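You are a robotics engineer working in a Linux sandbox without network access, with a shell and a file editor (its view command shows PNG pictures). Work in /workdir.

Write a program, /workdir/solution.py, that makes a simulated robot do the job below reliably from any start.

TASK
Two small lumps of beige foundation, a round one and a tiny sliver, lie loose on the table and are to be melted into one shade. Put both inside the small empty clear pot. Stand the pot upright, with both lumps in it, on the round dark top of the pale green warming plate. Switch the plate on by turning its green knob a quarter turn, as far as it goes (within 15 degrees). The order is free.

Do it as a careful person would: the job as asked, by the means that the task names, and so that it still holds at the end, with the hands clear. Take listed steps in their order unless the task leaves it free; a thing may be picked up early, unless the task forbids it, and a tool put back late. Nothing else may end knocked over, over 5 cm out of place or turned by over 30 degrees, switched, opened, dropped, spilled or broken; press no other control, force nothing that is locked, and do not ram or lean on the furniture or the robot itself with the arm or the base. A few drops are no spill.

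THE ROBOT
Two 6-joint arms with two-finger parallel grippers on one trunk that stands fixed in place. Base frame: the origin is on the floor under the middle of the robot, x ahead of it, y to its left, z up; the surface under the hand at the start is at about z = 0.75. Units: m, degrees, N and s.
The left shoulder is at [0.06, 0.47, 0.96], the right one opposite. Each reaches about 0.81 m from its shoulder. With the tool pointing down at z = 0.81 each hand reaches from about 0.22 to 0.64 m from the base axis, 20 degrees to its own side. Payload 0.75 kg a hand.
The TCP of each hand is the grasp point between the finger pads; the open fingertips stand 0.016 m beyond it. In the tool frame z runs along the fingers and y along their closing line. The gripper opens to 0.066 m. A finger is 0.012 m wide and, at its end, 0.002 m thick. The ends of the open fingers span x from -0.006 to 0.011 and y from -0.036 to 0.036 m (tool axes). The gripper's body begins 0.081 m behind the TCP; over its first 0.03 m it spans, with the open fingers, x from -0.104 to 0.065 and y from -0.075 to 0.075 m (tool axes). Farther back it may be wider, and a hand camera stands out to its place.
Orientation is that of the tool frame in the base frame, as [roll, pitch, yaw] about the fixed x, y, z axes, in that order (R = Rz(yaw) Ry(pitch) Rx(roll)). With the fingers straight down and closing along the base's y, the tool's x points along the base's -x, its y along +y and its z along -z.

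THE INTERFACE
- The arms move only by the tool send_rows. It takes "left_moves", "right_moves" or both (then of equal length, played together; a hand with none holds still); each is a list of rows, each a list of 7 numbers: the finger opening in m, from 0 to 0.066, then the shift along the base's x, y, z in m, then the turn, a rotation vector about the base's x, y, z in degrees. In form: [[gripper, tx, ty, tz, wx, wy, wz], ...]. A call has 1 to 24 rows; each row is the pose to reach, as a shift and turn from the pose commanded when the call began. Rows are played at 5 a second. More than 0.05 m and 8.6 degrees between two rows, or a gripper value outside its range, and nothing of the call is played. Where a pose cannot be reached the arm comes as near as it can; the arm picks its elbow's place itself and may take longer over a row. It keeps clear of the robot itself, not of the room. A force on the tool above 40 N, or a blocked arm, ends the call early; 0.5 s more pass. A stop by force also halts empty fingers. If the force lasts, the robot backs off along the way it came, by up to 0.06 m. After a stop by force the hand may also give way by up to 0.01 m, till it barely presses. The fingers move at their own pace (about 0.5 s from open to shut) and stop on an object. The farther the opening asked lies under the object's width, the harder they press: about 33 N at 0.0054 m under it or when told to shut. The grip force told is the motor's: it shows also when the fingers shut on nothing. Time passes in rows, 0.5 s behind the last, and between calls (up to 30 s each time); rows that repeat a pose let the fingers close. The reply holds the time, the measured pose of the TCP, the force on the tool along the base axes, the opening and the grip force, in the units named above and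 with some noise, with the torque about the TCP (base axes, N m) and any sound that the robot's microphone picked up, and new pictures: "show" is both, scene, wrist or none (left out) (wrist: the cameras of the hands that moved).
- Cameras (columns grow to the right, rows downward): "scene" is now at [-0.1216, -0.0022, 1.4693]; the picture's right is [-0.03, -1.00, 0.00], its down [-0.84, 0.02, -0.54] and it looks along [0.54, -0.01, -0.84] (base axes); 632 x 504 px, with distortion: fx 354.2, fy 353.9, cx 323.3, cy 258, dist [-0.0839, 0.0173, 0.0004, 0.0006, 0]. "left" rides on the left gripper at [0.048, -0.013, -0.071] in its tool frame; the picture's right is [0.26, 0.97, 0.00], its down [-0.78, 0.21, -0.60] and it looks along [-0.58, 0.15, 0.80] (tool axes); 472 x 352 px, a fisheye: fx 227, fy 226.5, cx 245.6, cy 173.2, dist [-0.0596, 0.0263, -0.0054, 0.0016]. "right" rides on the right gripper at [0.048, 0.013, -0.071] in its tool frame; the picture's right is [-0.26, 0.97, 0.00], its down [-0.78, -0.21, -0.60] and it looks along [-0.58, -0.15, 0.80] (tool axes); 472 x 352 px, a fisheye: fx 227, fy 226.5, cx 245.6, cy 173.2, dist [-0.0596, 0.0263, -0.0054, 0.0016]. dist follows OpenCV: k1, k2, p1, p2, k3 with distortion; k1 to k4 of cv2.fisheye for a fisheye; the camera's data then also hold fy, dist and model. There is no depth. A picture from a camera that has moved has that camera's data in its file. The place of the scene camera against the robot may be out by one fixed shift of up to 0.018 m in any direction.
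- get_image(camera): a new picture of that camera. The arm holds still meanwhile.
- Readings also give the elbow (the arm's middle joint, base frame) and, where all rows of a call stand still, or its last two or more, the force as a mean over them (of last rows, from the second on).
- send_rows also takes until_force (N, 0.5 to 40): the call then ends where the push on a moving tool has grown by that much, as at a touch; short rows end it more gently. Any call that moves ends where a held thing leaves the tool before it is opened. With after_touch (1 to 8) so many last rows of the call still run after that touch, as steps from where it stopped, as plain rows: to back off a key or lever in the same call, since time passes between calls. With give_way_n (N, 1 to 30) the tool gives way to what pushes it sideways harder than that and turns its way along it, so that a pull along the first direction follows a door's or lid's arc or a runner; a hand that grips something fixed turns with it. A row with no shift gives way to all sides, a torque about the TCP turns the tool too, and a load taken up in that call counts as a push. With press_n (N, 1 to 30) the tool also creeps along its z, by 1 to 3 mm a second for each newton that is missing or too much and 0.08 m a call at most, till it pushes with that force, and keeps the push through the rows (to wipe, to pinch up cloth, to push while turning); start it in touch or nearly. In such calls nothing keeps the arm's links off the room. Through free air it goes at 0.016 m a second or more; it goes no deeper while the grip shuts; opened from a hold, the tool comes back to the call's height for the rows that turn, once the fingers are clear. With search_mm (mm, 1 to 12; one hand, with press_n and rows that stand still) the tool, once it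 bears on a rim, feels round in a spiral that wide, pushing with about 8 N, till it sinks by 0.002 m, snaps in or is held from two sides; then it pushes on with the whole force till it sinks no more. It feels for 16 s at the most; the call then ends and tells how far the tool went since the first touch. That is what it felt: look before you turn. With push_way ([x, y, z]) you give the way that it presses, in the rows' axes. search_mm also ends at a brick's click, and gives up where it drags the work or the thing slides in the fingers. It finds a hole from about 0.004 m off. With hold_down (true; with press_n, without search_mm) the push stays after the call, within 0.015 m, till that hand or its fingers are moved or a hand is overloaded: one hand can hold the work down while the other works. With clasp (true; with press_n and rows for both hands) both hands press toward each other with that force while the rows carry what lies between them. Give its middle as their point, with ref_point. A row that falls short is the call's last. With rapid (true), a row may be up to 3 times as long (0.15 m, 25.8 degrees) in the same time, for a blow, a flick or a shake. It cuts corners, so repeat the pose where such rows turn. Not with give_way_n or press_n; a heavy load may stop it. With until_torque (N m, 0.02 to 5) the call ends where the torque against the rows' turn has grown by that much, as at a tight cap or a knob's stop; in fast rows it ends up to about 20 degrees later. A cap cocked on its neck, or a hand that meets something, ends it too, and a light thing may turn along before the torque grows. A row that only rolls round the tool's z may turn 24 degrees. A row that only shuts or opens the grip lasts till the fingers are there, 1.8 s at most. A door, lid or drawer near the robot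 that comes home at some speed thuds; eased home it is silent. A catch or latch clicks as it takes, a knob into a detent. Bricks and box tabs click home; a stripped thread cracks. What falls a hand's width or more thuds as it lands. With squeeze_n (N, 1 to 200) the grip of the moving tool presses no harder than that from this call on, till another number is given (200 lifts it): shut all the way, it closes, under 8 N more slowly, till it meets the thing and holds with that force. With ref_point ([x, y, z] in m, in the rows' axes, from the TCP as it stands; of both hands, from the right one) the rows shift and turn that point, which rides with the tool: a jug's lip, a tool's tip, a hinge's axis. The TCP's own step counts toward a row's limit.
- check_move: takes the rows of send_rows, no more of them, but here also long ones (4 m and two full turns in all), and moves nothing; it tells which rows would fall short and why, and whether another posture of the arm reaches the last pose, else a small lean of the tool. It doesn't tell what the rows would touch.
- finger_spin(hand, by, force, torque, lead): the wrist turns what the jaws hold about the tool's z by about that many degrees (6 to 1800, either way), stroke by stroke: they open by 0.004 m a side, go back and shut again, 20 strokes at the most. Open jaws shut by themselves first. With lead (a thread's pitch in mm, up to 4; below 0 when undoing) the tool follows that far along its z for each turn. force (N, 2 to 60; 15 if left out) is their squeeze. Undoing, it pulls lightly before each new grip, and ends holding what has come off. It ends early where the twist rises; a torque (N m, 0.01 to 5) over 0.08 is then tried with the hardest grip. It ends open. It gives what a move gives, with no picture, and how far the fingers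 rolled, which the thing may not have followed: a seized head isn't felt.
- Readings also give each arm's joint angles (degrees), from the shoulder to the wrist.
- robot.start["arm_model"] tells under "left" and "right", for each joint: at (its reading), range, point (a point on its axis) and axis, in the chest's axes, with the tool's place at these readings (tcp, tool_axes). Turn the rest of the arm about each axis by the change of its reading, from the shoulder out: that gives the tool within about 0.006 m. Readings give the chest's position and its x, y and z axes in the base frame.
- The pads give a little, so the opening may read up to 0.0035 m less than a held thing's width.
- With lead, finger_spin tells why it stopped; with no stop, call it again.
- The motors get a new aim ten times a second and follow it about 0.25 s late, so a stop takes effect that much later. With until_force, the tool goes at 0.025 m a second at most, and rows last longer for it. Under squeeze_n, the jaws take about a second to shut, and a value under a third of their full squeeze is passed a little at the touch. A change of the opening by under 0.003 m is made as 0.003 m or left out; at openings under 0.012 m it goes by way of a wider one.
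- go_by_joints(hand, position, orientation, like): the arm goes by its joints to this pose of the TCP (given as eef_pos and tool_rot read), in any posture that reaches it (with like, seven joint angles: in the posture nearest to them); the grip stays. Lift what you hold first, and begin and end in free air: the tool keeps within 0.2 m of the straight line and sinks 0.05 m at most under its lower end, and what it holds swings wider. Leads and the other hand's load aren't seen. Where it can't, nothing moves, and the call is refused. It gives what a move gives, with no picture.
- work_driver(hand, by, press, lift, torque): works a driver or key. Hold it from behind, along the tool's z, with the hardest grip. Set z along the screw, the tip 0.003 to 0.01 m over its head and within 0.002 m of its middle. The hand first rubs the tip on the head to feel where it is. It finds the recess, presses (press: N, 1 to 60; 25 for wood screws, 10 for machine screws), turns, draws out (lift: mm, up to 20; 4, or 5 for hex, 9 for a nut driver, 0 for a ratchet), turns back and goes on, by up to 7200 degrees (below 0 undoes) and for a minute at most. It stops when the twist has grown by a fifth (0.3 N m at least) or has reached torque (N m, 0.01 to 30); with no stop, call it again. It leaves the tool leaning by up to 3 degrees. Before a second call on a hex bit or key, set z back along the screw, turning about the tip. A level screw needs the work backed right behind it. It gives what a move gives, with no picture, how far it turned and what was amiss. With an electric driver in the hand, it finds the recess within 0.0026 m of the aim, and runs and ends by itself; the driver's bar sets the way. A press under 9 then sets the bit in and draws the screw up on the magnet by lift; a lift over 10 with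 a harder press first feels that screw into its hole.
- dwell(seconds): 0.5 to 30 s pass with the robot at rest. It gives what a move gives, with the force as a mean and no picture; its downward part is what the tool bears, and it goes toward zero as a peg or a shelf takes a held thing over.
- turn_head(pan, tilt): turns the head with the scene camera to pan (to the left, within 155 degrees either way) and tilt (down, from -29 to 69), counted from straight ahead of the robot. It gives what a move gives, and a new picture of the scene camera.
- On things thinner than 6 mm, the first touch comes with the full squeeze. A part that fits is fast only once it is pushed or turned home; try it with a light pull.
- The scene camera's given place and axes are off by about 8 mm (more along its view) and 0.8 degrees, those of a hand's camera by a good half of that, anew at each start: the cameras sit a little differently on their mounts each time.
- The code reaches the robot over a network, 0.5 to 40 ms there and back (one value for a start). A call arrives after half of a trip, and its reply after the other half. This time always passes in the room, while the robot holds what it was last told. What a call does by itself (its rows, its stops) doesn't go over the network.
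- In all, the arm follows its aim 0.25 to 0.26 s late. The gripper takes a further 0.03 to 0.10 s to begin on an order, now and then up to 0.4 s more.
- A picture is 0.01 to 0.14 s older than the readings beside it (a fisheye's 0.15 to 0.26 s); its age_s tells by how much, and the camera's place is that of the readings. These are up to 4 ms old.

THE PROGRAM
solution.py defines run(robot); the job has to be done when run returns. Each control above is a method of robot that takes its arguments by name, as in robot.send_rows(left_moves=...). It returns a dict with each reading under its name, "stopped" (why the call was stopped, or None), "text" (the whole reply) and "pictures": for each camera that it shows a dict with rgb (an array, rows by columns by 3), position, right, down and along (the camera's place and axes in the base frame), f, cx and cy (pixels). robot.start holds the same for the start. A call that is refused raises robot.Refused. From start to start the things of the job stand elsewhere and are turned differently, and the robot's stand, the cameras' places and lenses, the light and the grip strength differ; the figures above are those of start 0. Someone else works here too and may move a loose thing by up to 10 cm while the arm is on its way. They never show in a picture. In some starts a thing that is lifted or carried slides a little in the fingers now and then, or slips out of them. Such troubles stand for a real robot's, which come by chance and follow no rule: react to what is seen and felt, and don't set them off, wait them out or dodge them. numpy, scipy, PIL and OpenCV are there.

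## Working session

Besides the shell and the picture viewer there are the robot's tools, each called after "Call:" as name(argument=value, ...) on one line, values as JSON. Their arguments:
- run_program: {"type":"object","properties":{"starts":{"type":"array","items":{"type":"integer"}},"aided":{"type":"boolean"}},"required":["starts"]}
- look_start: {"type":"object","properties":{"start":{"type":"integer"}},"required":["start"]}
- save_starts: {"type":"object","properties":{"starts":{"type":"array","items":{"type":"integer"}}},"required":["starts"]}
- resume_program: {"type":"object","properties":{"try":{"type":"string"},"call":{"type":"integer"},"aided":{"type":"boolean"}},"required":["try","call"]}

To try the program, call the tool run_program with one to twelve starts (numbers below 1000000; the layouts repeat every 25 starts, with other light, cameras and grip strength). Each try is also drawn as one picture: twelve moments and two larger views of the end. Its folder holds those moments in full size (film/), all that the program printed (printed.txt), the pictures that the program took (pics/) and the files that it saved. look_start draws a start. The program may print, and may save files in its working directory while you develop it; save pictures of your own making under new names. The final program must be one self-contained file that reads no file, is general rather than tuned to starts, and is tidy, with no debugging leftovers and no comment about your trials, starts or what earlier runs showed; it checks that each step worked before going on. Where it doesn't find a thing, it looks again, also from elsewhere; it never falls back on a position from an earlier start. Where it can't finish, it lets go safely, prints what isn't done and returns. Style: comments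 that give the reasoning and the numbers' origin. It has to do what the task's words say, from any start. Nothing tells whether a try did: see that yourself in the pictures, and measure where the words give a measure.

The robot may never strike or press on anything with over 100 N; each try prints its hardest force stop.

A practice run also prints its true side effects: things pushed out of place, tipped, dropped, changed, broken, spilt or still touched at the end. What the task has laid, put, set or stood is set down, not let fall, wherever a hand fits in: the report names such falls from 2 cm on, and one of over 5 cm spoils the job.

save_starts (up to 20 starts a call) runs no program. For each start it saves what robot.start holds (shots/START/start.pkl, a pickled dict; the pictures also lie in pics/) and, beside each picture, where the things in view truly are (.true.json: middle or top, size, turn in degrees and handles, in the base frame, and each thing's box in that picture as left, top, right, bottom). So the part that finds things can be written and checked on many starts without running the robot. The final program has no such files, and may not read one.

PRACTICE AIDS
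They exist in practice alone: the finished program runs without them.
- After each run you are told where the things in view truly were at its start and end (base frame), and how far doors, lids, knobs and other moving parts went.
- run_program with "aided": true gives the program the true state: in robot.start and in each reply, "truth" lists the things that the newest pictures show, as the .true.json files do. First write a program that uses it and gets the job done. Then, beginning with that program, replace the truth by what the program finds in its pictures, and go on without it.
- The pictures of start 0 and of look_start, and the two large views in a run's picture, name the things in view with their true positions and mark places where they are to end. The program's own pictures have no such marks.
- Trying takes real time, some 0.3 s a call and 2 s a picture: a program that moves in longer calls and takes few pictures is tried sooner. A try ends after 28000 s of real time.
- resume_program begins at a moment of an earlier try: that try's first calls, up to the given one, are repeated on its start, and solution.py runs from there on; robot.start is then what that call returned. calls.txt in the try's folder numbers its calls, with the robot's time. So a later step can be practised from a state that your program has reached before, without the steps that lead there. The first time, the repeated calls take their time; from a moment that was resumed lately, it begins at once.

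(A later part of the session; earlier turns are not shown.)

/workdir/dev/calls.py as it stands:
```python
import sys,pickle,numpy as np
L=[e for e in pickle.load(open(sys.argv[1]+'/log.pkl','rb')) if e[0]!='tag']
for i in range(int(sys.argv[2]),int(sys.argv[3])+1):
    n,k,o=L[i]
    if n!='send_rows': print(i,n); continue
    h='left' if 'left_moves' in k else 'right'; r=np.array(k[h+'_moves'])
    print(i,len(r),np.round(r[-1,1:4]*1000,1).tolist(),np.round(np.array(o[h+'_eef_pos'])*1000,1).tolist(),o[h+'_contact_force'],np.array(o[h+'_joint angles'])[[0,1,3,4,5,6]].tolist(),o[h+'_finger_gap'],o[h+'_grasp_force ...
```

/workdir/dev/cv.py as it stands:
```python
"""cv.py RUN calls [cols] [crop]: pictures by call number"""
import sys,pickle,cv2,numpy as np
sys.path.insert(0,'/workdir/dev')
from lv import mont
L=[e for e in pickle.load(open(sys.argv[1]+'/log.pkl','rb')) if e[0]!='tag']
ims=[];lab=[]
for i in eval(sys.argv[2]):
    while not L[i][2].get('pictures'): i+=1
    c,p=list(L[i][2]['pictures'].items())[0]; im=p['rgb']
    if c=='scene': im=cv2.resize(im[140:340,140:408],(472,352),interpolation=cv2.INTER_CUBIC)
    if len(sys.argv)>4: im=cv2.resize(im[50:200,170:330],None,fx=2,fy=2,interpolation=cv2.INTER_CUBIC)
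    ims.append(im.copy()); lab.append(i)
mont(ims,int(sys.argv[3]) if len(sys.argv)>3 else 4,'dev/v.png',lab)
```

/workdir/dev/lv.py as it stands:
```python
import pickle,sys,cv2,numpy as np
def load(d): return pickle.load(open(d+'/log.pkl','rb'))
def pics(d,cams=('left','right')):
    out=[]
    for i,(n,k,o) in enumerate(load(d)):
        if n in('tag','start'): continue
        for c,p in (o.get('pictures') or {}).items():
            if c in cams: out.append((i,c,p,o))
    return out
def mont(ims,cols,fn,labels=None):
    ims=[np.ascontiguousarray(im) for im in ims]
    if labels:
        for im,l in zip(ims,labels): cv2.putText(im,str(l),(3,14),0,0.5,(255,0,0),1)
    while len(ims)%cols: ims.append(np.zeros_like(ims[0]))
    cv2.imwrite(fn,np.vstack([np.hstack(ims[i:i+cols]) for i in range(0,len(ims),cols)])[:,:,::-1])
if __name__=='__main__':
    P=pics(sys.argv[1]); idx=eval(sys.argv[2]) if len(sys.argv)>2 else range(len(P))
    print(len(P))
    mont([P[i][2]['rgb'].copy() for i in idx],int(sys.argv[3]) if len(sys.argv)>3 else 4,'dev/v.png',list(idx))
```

Call:
run_program(starts=[0,3,12], aided=true)

```text
start 0: the program ran to its end; ended at 292 s after 200 calls; force stops 0; side effects: none; picture: runs/011_start0/film.png
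truly, at the start (base frame, m): almond foundation piece middle [0.269, 0.1, 0.753]; sample pot middle [0.365, 0.198, 0.758], turned -40.0 degrees; sand foundation piece middle [0.289, 0.02, 0.756]; warming plate top [0.769, 0.229, 0.774], turned -108.0 degrees; warming plate knob middle [0.698, 0.218, 0.779], turned to 0.0 degrees (shut 0.0, open 90.0); green cosmetic spatula middle [0.489, -0.067, 0.756], turned 6.0 degrees; foundation brush middle [0.435, 0.203, 0.757], turned 88.0 degrees; small lip brush middle [0.465, 0.191, 0.754], turned 93.0 degrees; metal tamper middle [0.525, 0.12, 0.775], turned -90.0 degrees; brush cup middle [0.75, 0.38, 0.795], turned -90.0 degrees
truly, at the end (base frame, m): sample pot middle [0.76, 0.228, 0.783], turned -17.0 degrees; sand foundation piece middle [0.761, 0.227, 0.783]; warming plate top [0.768, 0.225, 0.774], turned -110.0 degrees; warming plate knob middle [0.697, 0.217, 0.779], turned to 90.0 degrees (shut 0.0, open 90.0); foundation brush middle [0.435, 0.203, 0.757], turned 88.0 degrees; cocoa foundation stick middle [0.63, -0.456, 0.784], turned 90.0 degrees; chestnut foundation stick middle [0.627, -0.415, 0.784], turned 90.0 degrees; small lip brush middle [0.465, 0.191, 0.754], turned 93.0 degrees; amber foundation stick middle [0.623, -0.379, 0.784], turned 90.0 degrees
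truly, parts that move: warming plate knob turns from 0 (shut) to 90 (open) degrees: 0 at the start, 0 to 90 on the way, 90 at the end; palette lid turns from 0 (shut) to 175 (open) degrees: -0 at the start, -0 to -0 on the way, -0 at the end; sand foundation slides from 0 (shut) to 15 (open) mm: -0 at the start, -0 to -0 on the way, -0 at the end; sand stick twist base turns from 0 (shut) to 900 (open) degrees: -0 at the start, -0 to -0 on the way, -0 at the end; top organiser drawer slides from 0 (shut) to 90 (open) mm: 0 at the start, 0 to 0 on the way, 0 at the end; middle organiser drawer slides from 0 (shut) to 90 (open) mm: 0 at the start, 0 to 0 on the way, 0 at the end; bottom organiser drawer slides from 0 (shut) to 90 (open) mm: 0 at the start, 0 to 0 on the way, 0 at the end

start 3: the program ran to its end; ended at 246 s after 155 calls; force stops 0; side effects: none; picture: runs/011_start3/film.png
truly, at the start (base frame, m): almond foundation piece middle [0.319, 0.1, 0.753]; sample pot middle [0.263, 0.076, 0.758], turned -145.0 degrees; sand foundation piece middle [0.339, 0.02, 0.756]; warming plate top [0.819, 0.229, 0.774], turned -179.0 degrees; warming plate knob middle [0.785, 0.292, 0.779], turned to 0.0 degrees (shut 0.0, open 90.0); foundation brush middle [0.485, 0.203, 0.757], turned 88.0 degrees; green cosmetic spatula middle [0.539, -0.067, 0.756], turned 6.0 degrees; small lip brush middle [0.516, 0.19, 0.754], turned 93.0 degrees; metal tamper middle [0.575, 0.12, 0.775], turned -90.0 degrees; palette lid middle [0.69, -0.1, 0.762], turned to -0.0 degrees (shut 0.0, open 175.0); white work board middle [0.62, -0.245, 0.751], turned -88.0 degrees; black makeup palette middle [0.69, -0.1, 0.756], turned -89.0 degrees; sand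 foundation stick middle [0.663, -0.228, 0.784], turned 90.0 degrees; sand cream pan middle [0.712, -0.073, 0.756], turned -90.0 degrees
truly, at the end (base frame, m): almond foundation piece middle [0.316, 0.076, 0.751]; sample pot middle [0.263, 0.076, 0.758], turned -145.0 degrees; sand foundation piece middle [0.339, 0.02, 0.756]; warming plate top [0.778, 0.247, 0.774], turned -173.0 degrees; warming plate knob middle [0.739, 0.307, 0.779], turned to 90.0 degrees (shut 0.0, open 90.0); foundation brush middle [0.485, 0.203, 0.757], turned 88.0 degrees; small lip brush middle [0.516, 0.19, 0.754], turned 93.0 degrees; green cosmetic spatula middle [0.539, -0.067, 0.756], turned 6.0 degrees; metal tamper middle [0.575, 0.12, 0.775], turned -90.0 degrees; palette lid middle [0.69, -0.1, 0.762], turned to -0.0 degrees (shut 0.0, open 175.0); black makeup palette middle [0.69, -0.1, 0.756], turned -89.0 degrees; sand cream pan middle [0.712, -0.073, 0.756], turned -90.0 degrees; white work board middle [0.62, -0.245, 0.751], turned -88.0 degrees
truly, parts that move: warming plate knob turns from 0 (shut) to 90 (open) degrees: 0 at the start, 0 to 90 on the way, 90 at the end; palette lid turns from 0 (shut) to 175 (open) degrees: -0 at the start, -0 to -0 on the way, -0 at the end; sand stick twist base turns from 0 (shut) to 900 (open) degrees: -0 at the start, -0 to -0 on the way, -0 at the end; top organiser drawer slides from 0 (shut) to 90 (open) mm: 0 at the start, 0 to 0 on the way, 0 at the end; middle organiser drawer slides from 0 (shut) to 90 (open) mm: 0 at the start, 0 to 0 on the way, 0 at the end; bottom organiser drawer slides from 0 (shut) to 90 (open) mm: 0 at the start, 0 to 0 on the way, 0 at the end
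a move ended early: stopped in row 3 (left hand): the held thing left the tool; the commanded pose is now the measured one
the sliver is not where it was

start 12: the program ran to its end; ended at 239 s after 159 calls; force stops 0; side effects: none; picture: runs/011_start12/film.png
truly, at the start (base frame, m): almond foundation piece middle [0.269, 0.1, 0.753]; sample pot middle [0.426, 0.019, 0.758], turned 76.0 degrees; sand foundation piece middle [0.289, 0.02, 0.756]; warming plate top [0.649, 0.225, 0.774], turned -103.0 degrees; warming plate knob middle [0.579, 0.208, 0.779], turned to 0.0 degrees (shut 0.0, open 90.0); foundation brush middle [0.435, 0.203, 0.757], turned 88.0 degrees; small lip brush middle [0.465, 0.191, 0.754], turned 93.0 degrees; metal tamper middle [0.525, 0.12, 0.775], turned -90.0 degrees; warming plate middle [0.636, 0.228, 0.762], turned -103.0 degrees; green cosmetic spatula middle [0.489, -0.067, 0.756], turned 6.0 degrees; brush cup middle [0.75, 0.38, 0.795], turned -90.0 degrees; warming plate cord middle [0.798, 0.263, 0.757]
truly, at the end (base frame, m): almond foundation piece middle [0.391, 0.112, 0.754]; sample pot middle [0.388, 0.109, 0.758], turned 73.0 degrees; sand foundation piece middle [0.289, 0.02, 0.756]; warming plate top [0.649, 0.222, 0.774], turned -99.0 degrees; warming plate knob middle [0.581, 0.201, 0.779], turned to 90.0 degrees (shut 0.0, open 90.0); metal tamper middle [0.525, 0.12, 0.775], turned -90.0 degrees; green cosmetic spatula middle [0.489, -0.067, 0.756], turned 6.0 degrees; small lip brush middle [0.465, 0.191, 0.754], turned 93.0 degrees; foundation brush middle [0.435, 0.203, 0.757], turned 88.0 degrees; palette lid middle [0.64, -0.1, 0.762], turned to -0.0 degrees (shut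 0.0, open 175.0); black makeup palette middle [0.64, -0.1, 0.756], turned -89.0 degrees; sand cream pan middle [0.662, -0.073, 0.756], turned -90.0 degrees; warming plate middle [0.636, 0.224, 0.762], turned -99.0 degrees; cocoa cream pan middle [0.691, -0.071, 0.756], turned -90.0 degrees; amber cream pan middle [0.692, -0.1, 0.756], turned -90.0 degrees; honey cream pan middle [0.691, -0.128, 0.756], turned -90.0 degrees
truly, parts that move: warming plate knob turns from 0 (shut) to 90 (open) degrees: 0 at the start, 0 to 90 on the way, 90 at the end; palette lid turns from 0 (shut) to 175 (open) degrees: -0 at the start, -0 to -0 on the way, -0 at the end; sand foundation slides from 0 (shut) to 15 (open) mm: -0 at the start, -0 to -0 on the way, -0 at the end; top organiser drawer slides from 0 (shut) to 90 (open) mm: 0 at the start, 0 to 0 on the way, 0 at the end; middle organiser drawer slides from 0 (shut) to 90 (open) mm: 0 at the start, 0 to 0 on the way, 0 at the end; bottom organiser drawer slides from 0 (shut) to 90 (open) mm: 0 at the start, 0 to 0 on the way, 0 at the end
a move ended early: stopped in row 13 (left hand): the held thing left the tool; the commanded pose is now the measured one
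the sliver is not where it was
```

```bash
cd /workdir && for s in 0 3 12; do echo == $s; sed -n '/in pot/,$p' runs/011_start$s/dbg.txt | grep -v "touch\|!!" | cut -c1-130; done
```

```text
== 0
[75] in pot 0.0 [0. 0. 0.]
[77] sliver [267.6  98.4 753. ] [4.  9.2] 1.00 179
[82] sliver [267.5  98.3 753. ] [4.  9.7] 1.00 179
[91] down 36.25 [-0.4 -2.1  3. ] 4.5
[96] 1.6 2.4
[97] grip sliver 60 90 1.4 2.3 [ 1.1 -0.4  0.7]
[98] lifted 1.4 2.6
[102] pot ['0.81'] 0.27 [362.6 195.6 751.1]
[105] release [0.7 0.4 0.4] 1.4
[106] true [0. 1. 5.]
[108] true [-3.  0. -1.]
[110] true [-4.  1. -1.]
[112] true [-10.   4.   0.]
[116] pot ['0.72'] 0.23 [363.3 195.5 748. ]
[116] in pot 11.25 [-10.    2.8   7. ]
[118] round [286.4  17.7 756. ] [14.4 15.7] 1.00 179
[123] round [286.5  18.4 756. ] [15.1 16.7] 1.00 179
[132] down 220.0 [ 0.  -1.6  6. ] 16.3
[134] 14.2 1.3
[135] grip round 0 90 14.2 1.8 [ 0.2  0.1 -1.2]
[136] lifted 14.2 1.0
[140] pot ['0.81'] 0.28 [362.6 195.3 750.4]
[143] release [0.8 0.  0.4] 14.2
[144] true [ 2. -1. 16.]
[146] true [ 0. -1.  0.]
[148] true [ 0. -1.  0.]
[150] true [ 0. -1.  0.]
[154] pot ['0.49'] 0.20 [363.3 195.4 747. ]
[154] in pot 223.0 [-0.  -0.5  7. ]
[159] pot check 211.5
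[172] 29.6 10.1
[173] grip pot 0 38 29.6 10.1 [ 0.6  0.1 -0.1]
[174] lifted 29.6 9.6
[178] disc [-1.3 -1.2  1.6] 0.53
[188] set down 2.1 [-1.9  0.8  2.1] 29.6 [-19.6   78.93  30.57   1.5   20.5   -0.4 ]
[195] knob [-0.1 -6.9  0.2] 0.67 0.038 disc [-3.2 -5.3  4.9] 0.62 68.5
[195] turned 94 90.0 -110.0 [768. 225. 774.]
[196] check 183.75 [-2.3  1.5  8.7] true [-8.  3.  9.]
[200] survey 0 {'plate': [[770.0, 224.0, 774.0], [698.0, 216.0, 772.0]]}
== 3
[105] in pot 0.0 [0. 0. 0.]
[107] sliver [314.2  90.3 753. ] [3.8 9.7] 1.00 177
[112] sliver [312.9  90.8 753. ] [ 3.9 10.1] 1.00 176
[122] down 37.25 [ 0.5 -2.8  3. ] 4.3
left_eef_pos: [0.3241, 0.0979, 0.7657]
left_tool_rot: [177.5, 1.7, 169.8]
left_contact_force: [-2.1, 1.2, -0.3]
left_mean force: [-0.99, 0.97, 0.04]
left_moment: [-0.24, -0.22, -0.03]
left_finger_gap: 0.0023
left_grasp_force: 1.4
left_joint angles: [55.9, 37.8, 0.0, 92.9, -3.8, 50.1, 48
[125] SETBACK a move ended early: stopped in row 3 (left hand): the held thing left the tool; the commanded pose is now the measur
[131] survey -22 {'round': [331.0, 10.0, 756.0], 'pot': [252.0, 68.0, 750.0], 'plate': [[788.0, 240.0, 774.0], [750.0, 301.0, 772.
[133] pot ['0.88'] 0.30 [256.   68.4 749.8]
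[133] in pot 0.0 [0. 0. 0.]
[140] sliver [309.3  64.6 753. ] [ 8.2 13.4] 0.82 72
[147] sliver [310.1  68.9 753. ] [ 9.1 13.3] 1.00 94
[152] sliver [308.   68.5 753. ] [ 8.6 13.7] 1.00 92
[154] SETBACK the sliver is not where it was
== 12
[74] in pot 0.0 [0. 0. 0.]
[76] sliver [269.4 100.5 753. ] [3.9 9.2] 1.00 176
[81] sliver [269.3 100.4 753. ] [4.  9.7] 1.00 176
[91] down 40.0 [ 0.6 -0.4  2.9] 4.9
[93] 2.1 1.2
[94] grip sliver 60 90 2.1 1.5 [ 0.5 -0.4 -0.7]
[95] lifted 2.1 1.2
left_eef_pos: [0.4346, 0.0043, 0.812]
left_tool_rot: [-178.6, 13.6, 131.5]
left_contact_force: [9.7, -11.8, 1.4]
left_moment: [0.35, 0.19, -0.03]
left_finger_gap: 0.0021
left_grasp_force: 0.8
left_joint angles: [50.9, 50.0, 0.0, 59.7, 1.1, 56.7, 1.7]
left_elbow: [0.2289, 0.262, 1.1069]

[98] SETBACK a move ended early: stopped in row 13 (left hand): the held thing left the tool; the commanded pose is now the measur
[102] survey 0 {'sliver': [485.0, 12.0, 753.0], 'round': [289.0, 20.0, 756.0], 'pot': [386.0, 110.0, 750.0], 'plate': [[642.0, 222
[104] pot ['0.78'] 0.24 [387.9 110.7 750. ]
[104] in pot 0.0 [0. 0. 0.]
[106] sliver [488.5  10.9 753. ] [ 3.2 10.6] 1.00 104
[111] sliver [488.2  10.7 753. ] [ 2.9 10.9] 1.00 101
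[123] down 30.5 [ 0.8  1.4 -0.3] 3.3
[128] 1.4 2.4
[129] grip sliver -30 65 1.4 2.7 [0.4 0.4 0.3]
[130] lifted 1.4 2.6
[134] pot ['0.85'] 0.27 [387.8 111.1 750.4]
[138] release [ 0.   0.  -0.3] 1.4
[139] true [-2.  2.  6.]
[141] true [ 3.  3. -4.]
[143] true [ 3.  3. -4.]
[145] true [ 3.  3. -4.]
[149] pot ['0.74'] 0.25 [387.3 111.  751.3]
[149] in pot 119.25 [2.2 2.8 7. ]
[158] SETBACK the sliver is not where it was
```

```bash
cd /workdir && python3 dev/calls.py runs/011_start3 124 127; python3 dev/calls.py runs/011_start12 92 100; python3 dev/cv.py runs/011_start0 "[99,106,108,112,116,144,150,154,159]" 6 1; cp dev/v.png /tmp/a.png;  python3 dev/cv.py runs/011_start12 "[91,96,111,123,131,149]" 6 1; cp dev/v.png /tmp/b.png; python3 dev/cv.py runs/011_start3 "[122,135,152]" 3 1; python3 -c "
import cv2,numpy as np
a,b,c=[cv2.imread(f) for f in ('/tmp/a.png','/tmp/b.png','dev/v.png')]; a[300:,960:]=c; cv2.imwrite('dev/v.png',np.vstack([a,b]))"
```

```text
124 4 [-0.1, 0.1, 0.1] [324.3, 98.0, 765.7] [-2.7, 1.9, -0.8] [55.9, 37.8, 92.9, -3.9, 50.1, 48.4] 0.0279 0.0 
125 3 [0.0, 0.0, 0.0] [324.1, 97.9, 765.7] [-2.1, 1.2, -0.3] [55.9, 37.8, 92.9, -3.8, 50.1, 48.2] 0.0023 1.4 stopped in row 3 (left hand): the held thing left the tool; the commanded pose is now the measured one
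126 3 [0.0, 0.0, 0.0] [323.9, 97.8, 765.9] [-4.5, 6.2, -0.2] [55.9, 37.8, 92.8, -3.7, 50.2, 48.2] 0.0184 0.1 
127 11 [4.4, -1.9, 133.6] [328.8, 94.0, 898.6] [-6.9, 10.4, -2.9] [56.2, 25.1, 86.2, -4.3, 68.4, 48.6] 0.0184 0.2 
92 6 [0.7, -0.5, 1.3] [271.8, 96.1, 768.5] [1.3, -4.0, -1.2] [60.0, 33.0, 101.7, 1.4, 44.4, 60.3] 0.0283 0.1 
93 3 [0.0, 0.0, 0.0] [271.8, 96.5, 768.4] [1.1, -0.2, 0.0] [60.0, 33.0, 101.7, 1.4, 44.4, 60.3] 0.0021 1.2 
94 3 [0.0, 0.0, 0.0] [271.7, 96.5, 768.4] [0.4, -1.2, -0.4] [60.0, 33.0, 101.7, 1.4, 44.5, 60.3] 0.0021 1.5 
95 8 [-0.5, 0.5, 28.9] [271.1, 97.5, 798.3] [-5.3, 9.0, -0.1] [60.0, 29.1, 101.6, 1.3, 48.6, 60.5] 0.0021 1.2 
96 get_image
97 7 [-0.2, 0.1, 15.0] [271.4, 97.1, 812.8] [-2.1, 2.9, -1.1] [60.0, 27.4, 101.0, 1.2, 50.8, 60.7] 0.0021 1.3 
98 16 [166.1, -93.3, 7.4] [434.6, 4.3, 812.0] [9.7, -11.8, 1.4] [50.9, 50.0, 59.7, 1.1, 56.7, 1.7] 0.0021 0.8 stopped in row 13 (left hand): the held thing left the tool; the commanded pose is now the measured one
99 3 [0.0, 0.0, 0.0] [434.1, 4.8, 812.1] [-7.1, 9.8, -2.5] [50.9, 50.0, 59.7, 1.0, 57.0, 1.7] 0.0182 0.1 
100 9 [1.6, -2.2, 96.6] [437.8, 0.9, 906.7] [-5.9, 7.9, -2.7] [50.8, 44.5, 51.6, 1.0, 69.0, 1.7] 0.0182 0.0 
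```

View /workdir/dev/v.png

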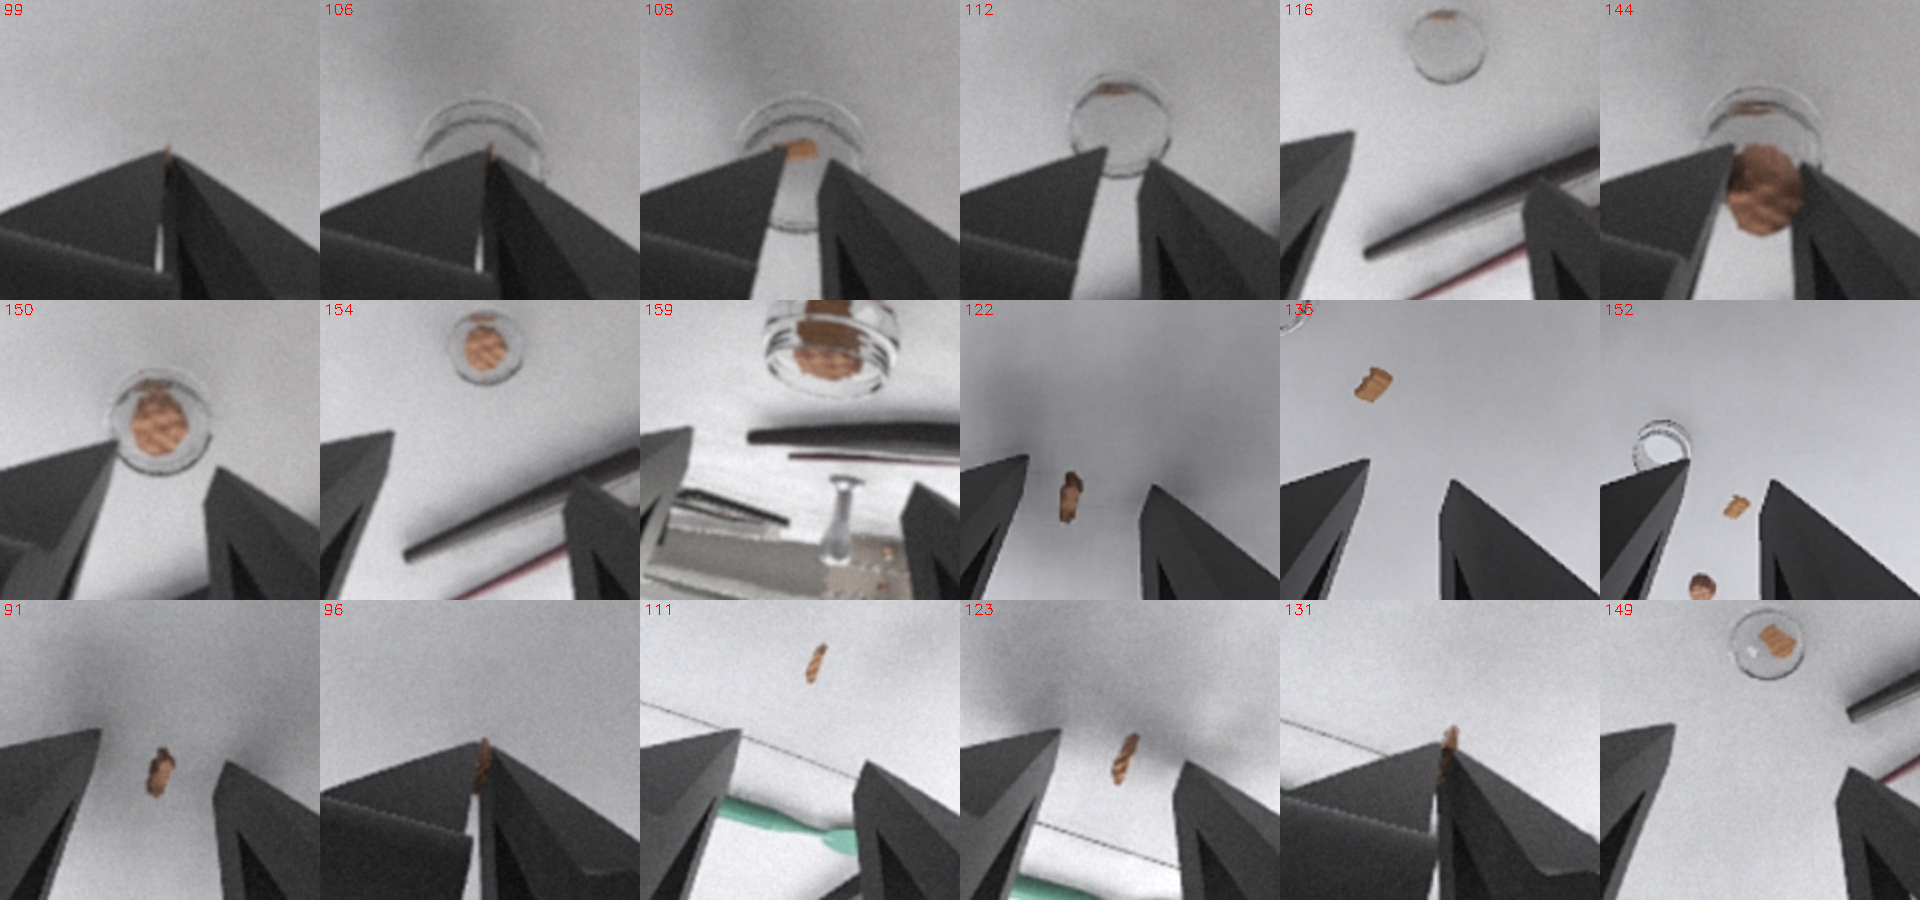

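```bash
cd /workdir && cat build.sh && cat src/p1.py
```

```text
cat src/p1.py src/p2.py src/p3.py src/dbg.py > solution.py && python3 -m py_compile solution.py
import cv2
import numpy as np
from scipy import ndimage, optimize
from scipy.spatial.transform import Rotation

DEG = np.pi / 180
UP = np.array([0.0, 0.0, 1.0])
TABLE = 0.75
OPEN = 0.066
TIP = np.array([0.004, 0.0, 0.016])
POT_R, POT_H = 0.0155, 0.017
DISC_R, DISC_Z = 0.045, TABLE + 0.024
KNOB_R, KNOB_H, KNOB_Z = 0.0103, 0.014, TABLE + 0.022
KNOB_TO_DISC = 0.072


class Setback(Exception):
    """A step did not work out; the message says what was seen or felt."""


def rot_y(a):
    c, s = np.cos(a), np.sin(a)
    return np.array([[c, 0, s], [0, 1, 0], [-s, 0, c]])


def rot_z(a):
    c, s = np.cos(a), np.sin(a)
    return np.array([[c, -s, 0], [s, c, 0], [0, 0, 1]])


def heading(v):
    return np.arctan2(v[1], v[0]) / DEG


def along(degrees):
    return np.array([np.cos(degrees * DEG), np.sin(degrees * DEG), 0.0])


def wrap(degrees, period=360):
    return (degrees + period / 2) % period - period / 2


def apart(a, b):
    return np.hypot(a[0] - b[0], a[1] - b[1])


def at_height(p, z):
    return np.array([p[0], p[1], z])


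class View:
    """One picture, with the place and the lens of the camera that took it."""

    def __init__(self, picture):
        self.rgb = np.asarray(picture["rgb"]).astype(np.float32)
        self.grey = self.rgb.mean(2)
        self.place = np.array(picture["position"], float)
        axes = np.array([picture["right"], picture["down"], picture["along"]], float).T
        self.axes = Rotation.from_matrix(axes).as_matrix()
        self.focal = np.array([picture["f"], picture.get("fy", picture["f"])])
        self.centre = np.array([picture["cx"], picture["cy"]])
        self.dist = np.array(picture.get("dist", np.zeros(5)), float)
        self.fisheye = picture.get("model") == "fisheye"

    def project(self, points):
        v, k = (np.asarray(points) - self.place) @ self.axes, self.dist
        if self.fisheye:
            r = np.hypot(v[..., 0], v[..., 1]) + 1e-12
            t = np.arctan2(r, v[..., 2])
            u = v[..., :2] * (t * np.polyval([*k[3::-1], 1], t * t) / r)[..., None]
        else:
            x, y = v[..., 0] / v[..., 2], v[..., 1] / v[..., 2]
            r2 = x * x + y * y
            g = np.polyval([k[4], k[1], k[0], 1], r2)
            u = np.stack([x * g + 2 * k[2] * x * y + k[3] * (r2 + 2 * x * x),
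                          y * g + 2 * k[3] * x * y + k[2] * (r2 + 2 * y * y)], -1)
        return u * self.focal + self.centre

    def rays(self, pixels):
        pixels = np.asarray(pixels, float)
        undistort = cv2.fisheye.undistortPoints if self.fisheye else cv2.undistortPoints
        u = ((pixels - self.centre) / self.focal).reshape(-1, 1, 2)
        v = np.c_[undistort(u, np.eye(3), self.dist).reshape(-1, 2), np.ones(len(u))]
        v /= np.linalg.norm(v, axis=1, keepdims=True)
        return (v @ self.axes.T).reshape(pixels.shape[:-1] + (3,))

    def on_level(self, pixels, z):
        d = self.rays(pixels)
        return self.place + d * ((z - self.place[2]) / np.minimum(d[..., 2], -0.02))[..., None]

    def pixels_per_mm(self, point):
        return self.focal[0] / np.linalg.norm(point - self.place) / 1000


def sample(image, pixels):
    return ndimage.map_coordinates(image, [pixels[..., 1], pixels[..., 0]], order=1, mode="nearest")


class Arm:
    def __init__(self, robot, side):
        self.robot, self.side, self.reply = robot, side, robot.start
        model = robot.start["arm_model"][side]
        points = np.vstack([np.array(model["point"])[[1, 3, 5]], model["tcp"]])
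        self.shoulder = points[0] + robot.start["chest position"]
        self.upper, self.fore, self.hand = np.linalg.norm(np.diff(points, axis=0), axis=1)
        self.offsets = np.zeros(6)      # true joint angles less the read ones
        self.lift = 0.0                 # true height less the computed one
        self.camera_shift = np.zeros(3)  # true less given place of the camera, tool axes
        self.lag_error = np.zeros((2, 6))  # learnt, for joints turning forth and back
        self.gap = OPEN
        self.command = self.aim = None

    # Kinematics.

    def forward(self, q):
        upper = rot_z(q[0]) @ rot_y(q[1])
        fore = upper @ rot_y(q[2])
        tool = fore @ rot_z(q[3]) @ rot_y(q[4]) @ rot_z(q[5])
        links = self.upper * upper[:, 2] + self.fore * fore[:, 2] + self.hand * tool[:, 2]
        return self.shoulder + links, tool

    def inverse(self, tcp, tool):
        wrist = tcp - self.hand * tool[:, 2] - self.shoulder
        cos = (wrist @ wrist - self.upper ** 2 - self.fore ** 2) / (2 * self.upper * self.fore)
        elbow = np.arccos(np.clip(cos, -1, 1))
        waist = np.arctan2(wrist[1], wrist[0])
        lean = (np.arctan2(np.hypot(*wrist[:2]), wrist[2])
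                - np.arctan2(self.fore * np.sin(elbow), self.upper + self.fore * np.cos(elbow)))
        rest = (rot_z(waist) @ rot_y(lean + elbow)).T @ tool
        twist = wrap(np.arctan2(rest[1, 2], rest[0, 2]), np.pi)
        rest = rot_z(-twist) @ rest
        return np.array([waist, lean, elbow, twist,
                         np.arctan2(rest[0, 2], rest[2, 2]), np.arctan2(rest[1, 0], rest[1, 1])])

    def bearing(self, point):
        return heading(point[:2] - self.shoulder[:2])

    def axes(self, aim):
        return (rot_z((self.bearing(aim) + aim[3]) * DEG) @ rot_y((aim[4] - 90) * DEG)
                @ np.diag([-1.0, 1.0, -1.0]))

    def joints(self, aim):
        tool = self.axes(aim)
        return self.inverse(aim[:3] - tool @ TIP - self.lift * UP, tool) - self.offsets

    def steepest(self, point, turn=0, elbow=48):
        dips = np.arange(90, 24, -1.0)
        bends = np.array([self.joints(np.r_[point, turn, d])[2] / DEG for d in dips])
        return float(np.interp(elbow, np.maximum.accumulate(bends), dips))

    # Readings.

    def read(self, name):
        return np.array(self.reply[f"{self.side}_{name}"])

    def read_pose(self):
        return self.read("eef_pos"), Rotation.from_euler("xyz", self.read("tool_rot") * DEG).as_matrix()

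    def read_joints(self):
        s = -1 if self.side == "left" else 1
        q = self.read("joint angles")[[0, 1, 3, 4, 5, 6]] * [s, 1, 1, s, 1, s] + [0, 11.23, -11.23, 0, 0, 0]
        if q[2] > 45:
            q[:3] = self.inverse(*self.read_pose())[:3] / DEG
        return q * DEG

    def corrected(self, q, tcp, tool):
        (p0, r0), (p1, r1) = self.forward(q), self.forward(q + self.offsets)
        return tcp + p1 - p0 + self.lift * UP, r1 @ r0.T @ tool

    def pose(self):
        tcp, tool = self.corrected(self.read_joints(), *self.read_pose())
        return tcp + tool @ TIP, tool

    def tip(self):
        return self.pose()[0]

    def look(self):
        view = View(self.robot.get_image(camera=self.side)["pictures"][self.side])
        view.readings = (self.read_joints(), *self.read_pose())
        _, tcp, tool = view.readings
        view.mount = (view.place - tcp) @ tool, tool.T @ view.axes
        return self.locate(view)

    def locate(self, view):
        view.tcp, view.tool = self.corrected(*view.readings)
        view.place = view.tcp + view.tool @ (view.mount[0] + self.camera_shift)
        view.axes = view.tool @ view.mount[1]
        return view

    # Motion.

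    def anchor(self, aim):
        self.aim = np.array(aim, float)
        self.command = self.joints(self.aim)
        tcp, tool = self.forward(self.command)
        self.reply = self.robot.go_by_joints(
            hand=self.side, position=tcp.tolist(),
            orientation=Rotation.from_matrix(tool).as_euler("xyz", degrees=True).tolist())

    def lag(self, q, way=0):
        tcp, tool = self.forward(q)
        rising = 0.3 + 4.7 * apart(tcp - 0.15 * tool[:, 2], self.shoulder)
        forth, back = self.lag_error + DEG * np.array([
            [-0.15, 0.1 * rising, -0.1, -0.1, -0.15, -0.1],
            [0.15, rising, 0.25 + 0.7 * np.sin(q[1] + q[2]), 0.1, 0.4, 0.1]])
        rest = forth + (back - forth) * [0.5, 0.36, 0.46, 0.5, 0.5, 0.5]
        return rest + (np.where(way > 0, forth, back) - rest) * np.abs(way)

    def rows(self, commands):
        p0, r0 = self.forward(self.command)
        return {f"{self.side}_moves": [
            np.r_[self.gap, p - p0, Rotation.from_matrix(r @ r0.T).as_rotvec() / DEG].tolist()
            for p, r in map(self.forward, commands)]}

    def allows(self, aim):
        return "fall short" not in self.robot.check_move(**self.rows([self.joints(aim)]))["text"]

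    def send(self, commands, **options):
        steps, q = [], self.command
        for c in commands:
            (p0, r0), (p1, r1) = self.forward(q), self.forward(c)
            n = 1 + int(max(np.linalg.norm(p1 - p0) / 0.045,
                            Rotation.from_matrix(r1 @ r0.T).magnitude() / (8 * DEG)))
            steps += list(np.linspace(q, c, n + 1)[1:])
            q = c
        for first in range(0, len(steps), 24):
            part = steps[first:first + 24]
            self.reply = self.robot.send_rows(**self.rows(part), **options)
            self.command = part[-1]
            if self.reply["stopped"] or "out of reach" in self.reply["text"]:
                dbg('!!', self.reply['stopped'], self.reply['text'][:300])
                self.command = self.read_joints()
                self.adopt()
                raise Setback(f"a move ended early: {self.reply['stopped'] or 'out of reach'}")

    def follow(self, path, free=True):
        way, last, commands = np.zeros(6), self.read_joints(), []
        for q in path:
            moves = np.abs(q - last) > DEG * np.array([0.06, 0.06, 0.09, 0.25, 0.15, 0.25])
            way, last = np.where(moves, np.sign(q - last), way), np.where(moves, q, last)
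            commands.append(q - self.lag(q, way))
        self.send(commands + [commands[-1]] * 2 + [path[-1] - self.lag(path[-1])])
        if free:
            miss = np.clip(self.read_joints() - path[-1], -0.4 * DEG, 0.4 * DEG)
            self.lag_error = np.clip(self.lag_error + 0.4 * miss * [way > 0, way < 0], -DEG, DEG)

    def move(self, point, turn=None, dip=None, elbow=None, step=0.03, fine=False, free=True):
        aim = np.r_[point, self.aim[3] if turn is None else turn, self.aim[4] if dip is None else dip]
        way = aim - self.aim
        n = 1 + int(max(np.linalg.norm(way[:3]) / step, np.abs(way[3:]).max() / 6))
        aims = [self.aim + way * share for share in (*np.arange(1, n) / n, 1 - 0.4 / n, 1 - 0.1 / n, 1)]
        if elbow:
            aims = [np.r_[a[:4], self.steepest(a[:3], a[3], elbow)] for a in aims]
        self.follow([self.joints(a) for a in aims], free)
        self.aim = aims[-1]
        for _ in range(4 * fine):
            miss = self.tip() - point
            if np.hypot(*miss[:2]) < 0.0012 and abs(miss[2]) < 0.0007:
                break
            self.follow([self.joints(self.aim)], free)

    def grip(self, gap, squeeze=200):
        self.gap = gap
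        self.send([self.command] * 3, squeeze_n=squeeze)
        return self.opening()

    def opening(self):
        return float(self.read("finger_gap"))

    def touch_down(self, depth=0.025):
        q = self.read_joints()
        lower = np.array([0, 1, 0, 0, 0, 0])
        heights = [self.tip()[2]]
        while len(heights) < 5 or heights[-4] - heights[-1] > 0.0015:
            if heights[0] - heights[-1] > depth:
                self.adopt()
                raise Setback("nothing was felt under the hand")
            q = q + lower * 0.0015 / apart(self.aim, self.shoulder)
            self.send([q - self.lag(q, lower)])
            heights.append(self.tip()[2])
        dbg('touch', mm(heights))
        q = self.read_joints()
        self.send([q - self.lag(q)])
        self.aim[2] = heights[-1]
        return heights[-1]

    def fold(self):
        q = self.read_joints()
        if q[2] < 46 * DEG:
            bend = 50 * DEG - q[2]
            raised = q - [0, 0.7 * bend, 0, 0, 0, 0]
            self.follow(np.linspace(q, raised, 6)[1:])
            self.follow(np.linspace(raised, raised + [0, 0, bend, 0, 0, 0], 6)[1:])
            self.adopt()

    def adopt(self):
        tip, tool = self.pose()
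        facing = heading(tool[:, 1]) - 90
        dip = np.arctan2(-tool[2, 2], tool[:, 2] @ along(facing)) / DEG
        self.aim = np.r_[tip, wrap(facing - self.bearing(tip)), dip]
```

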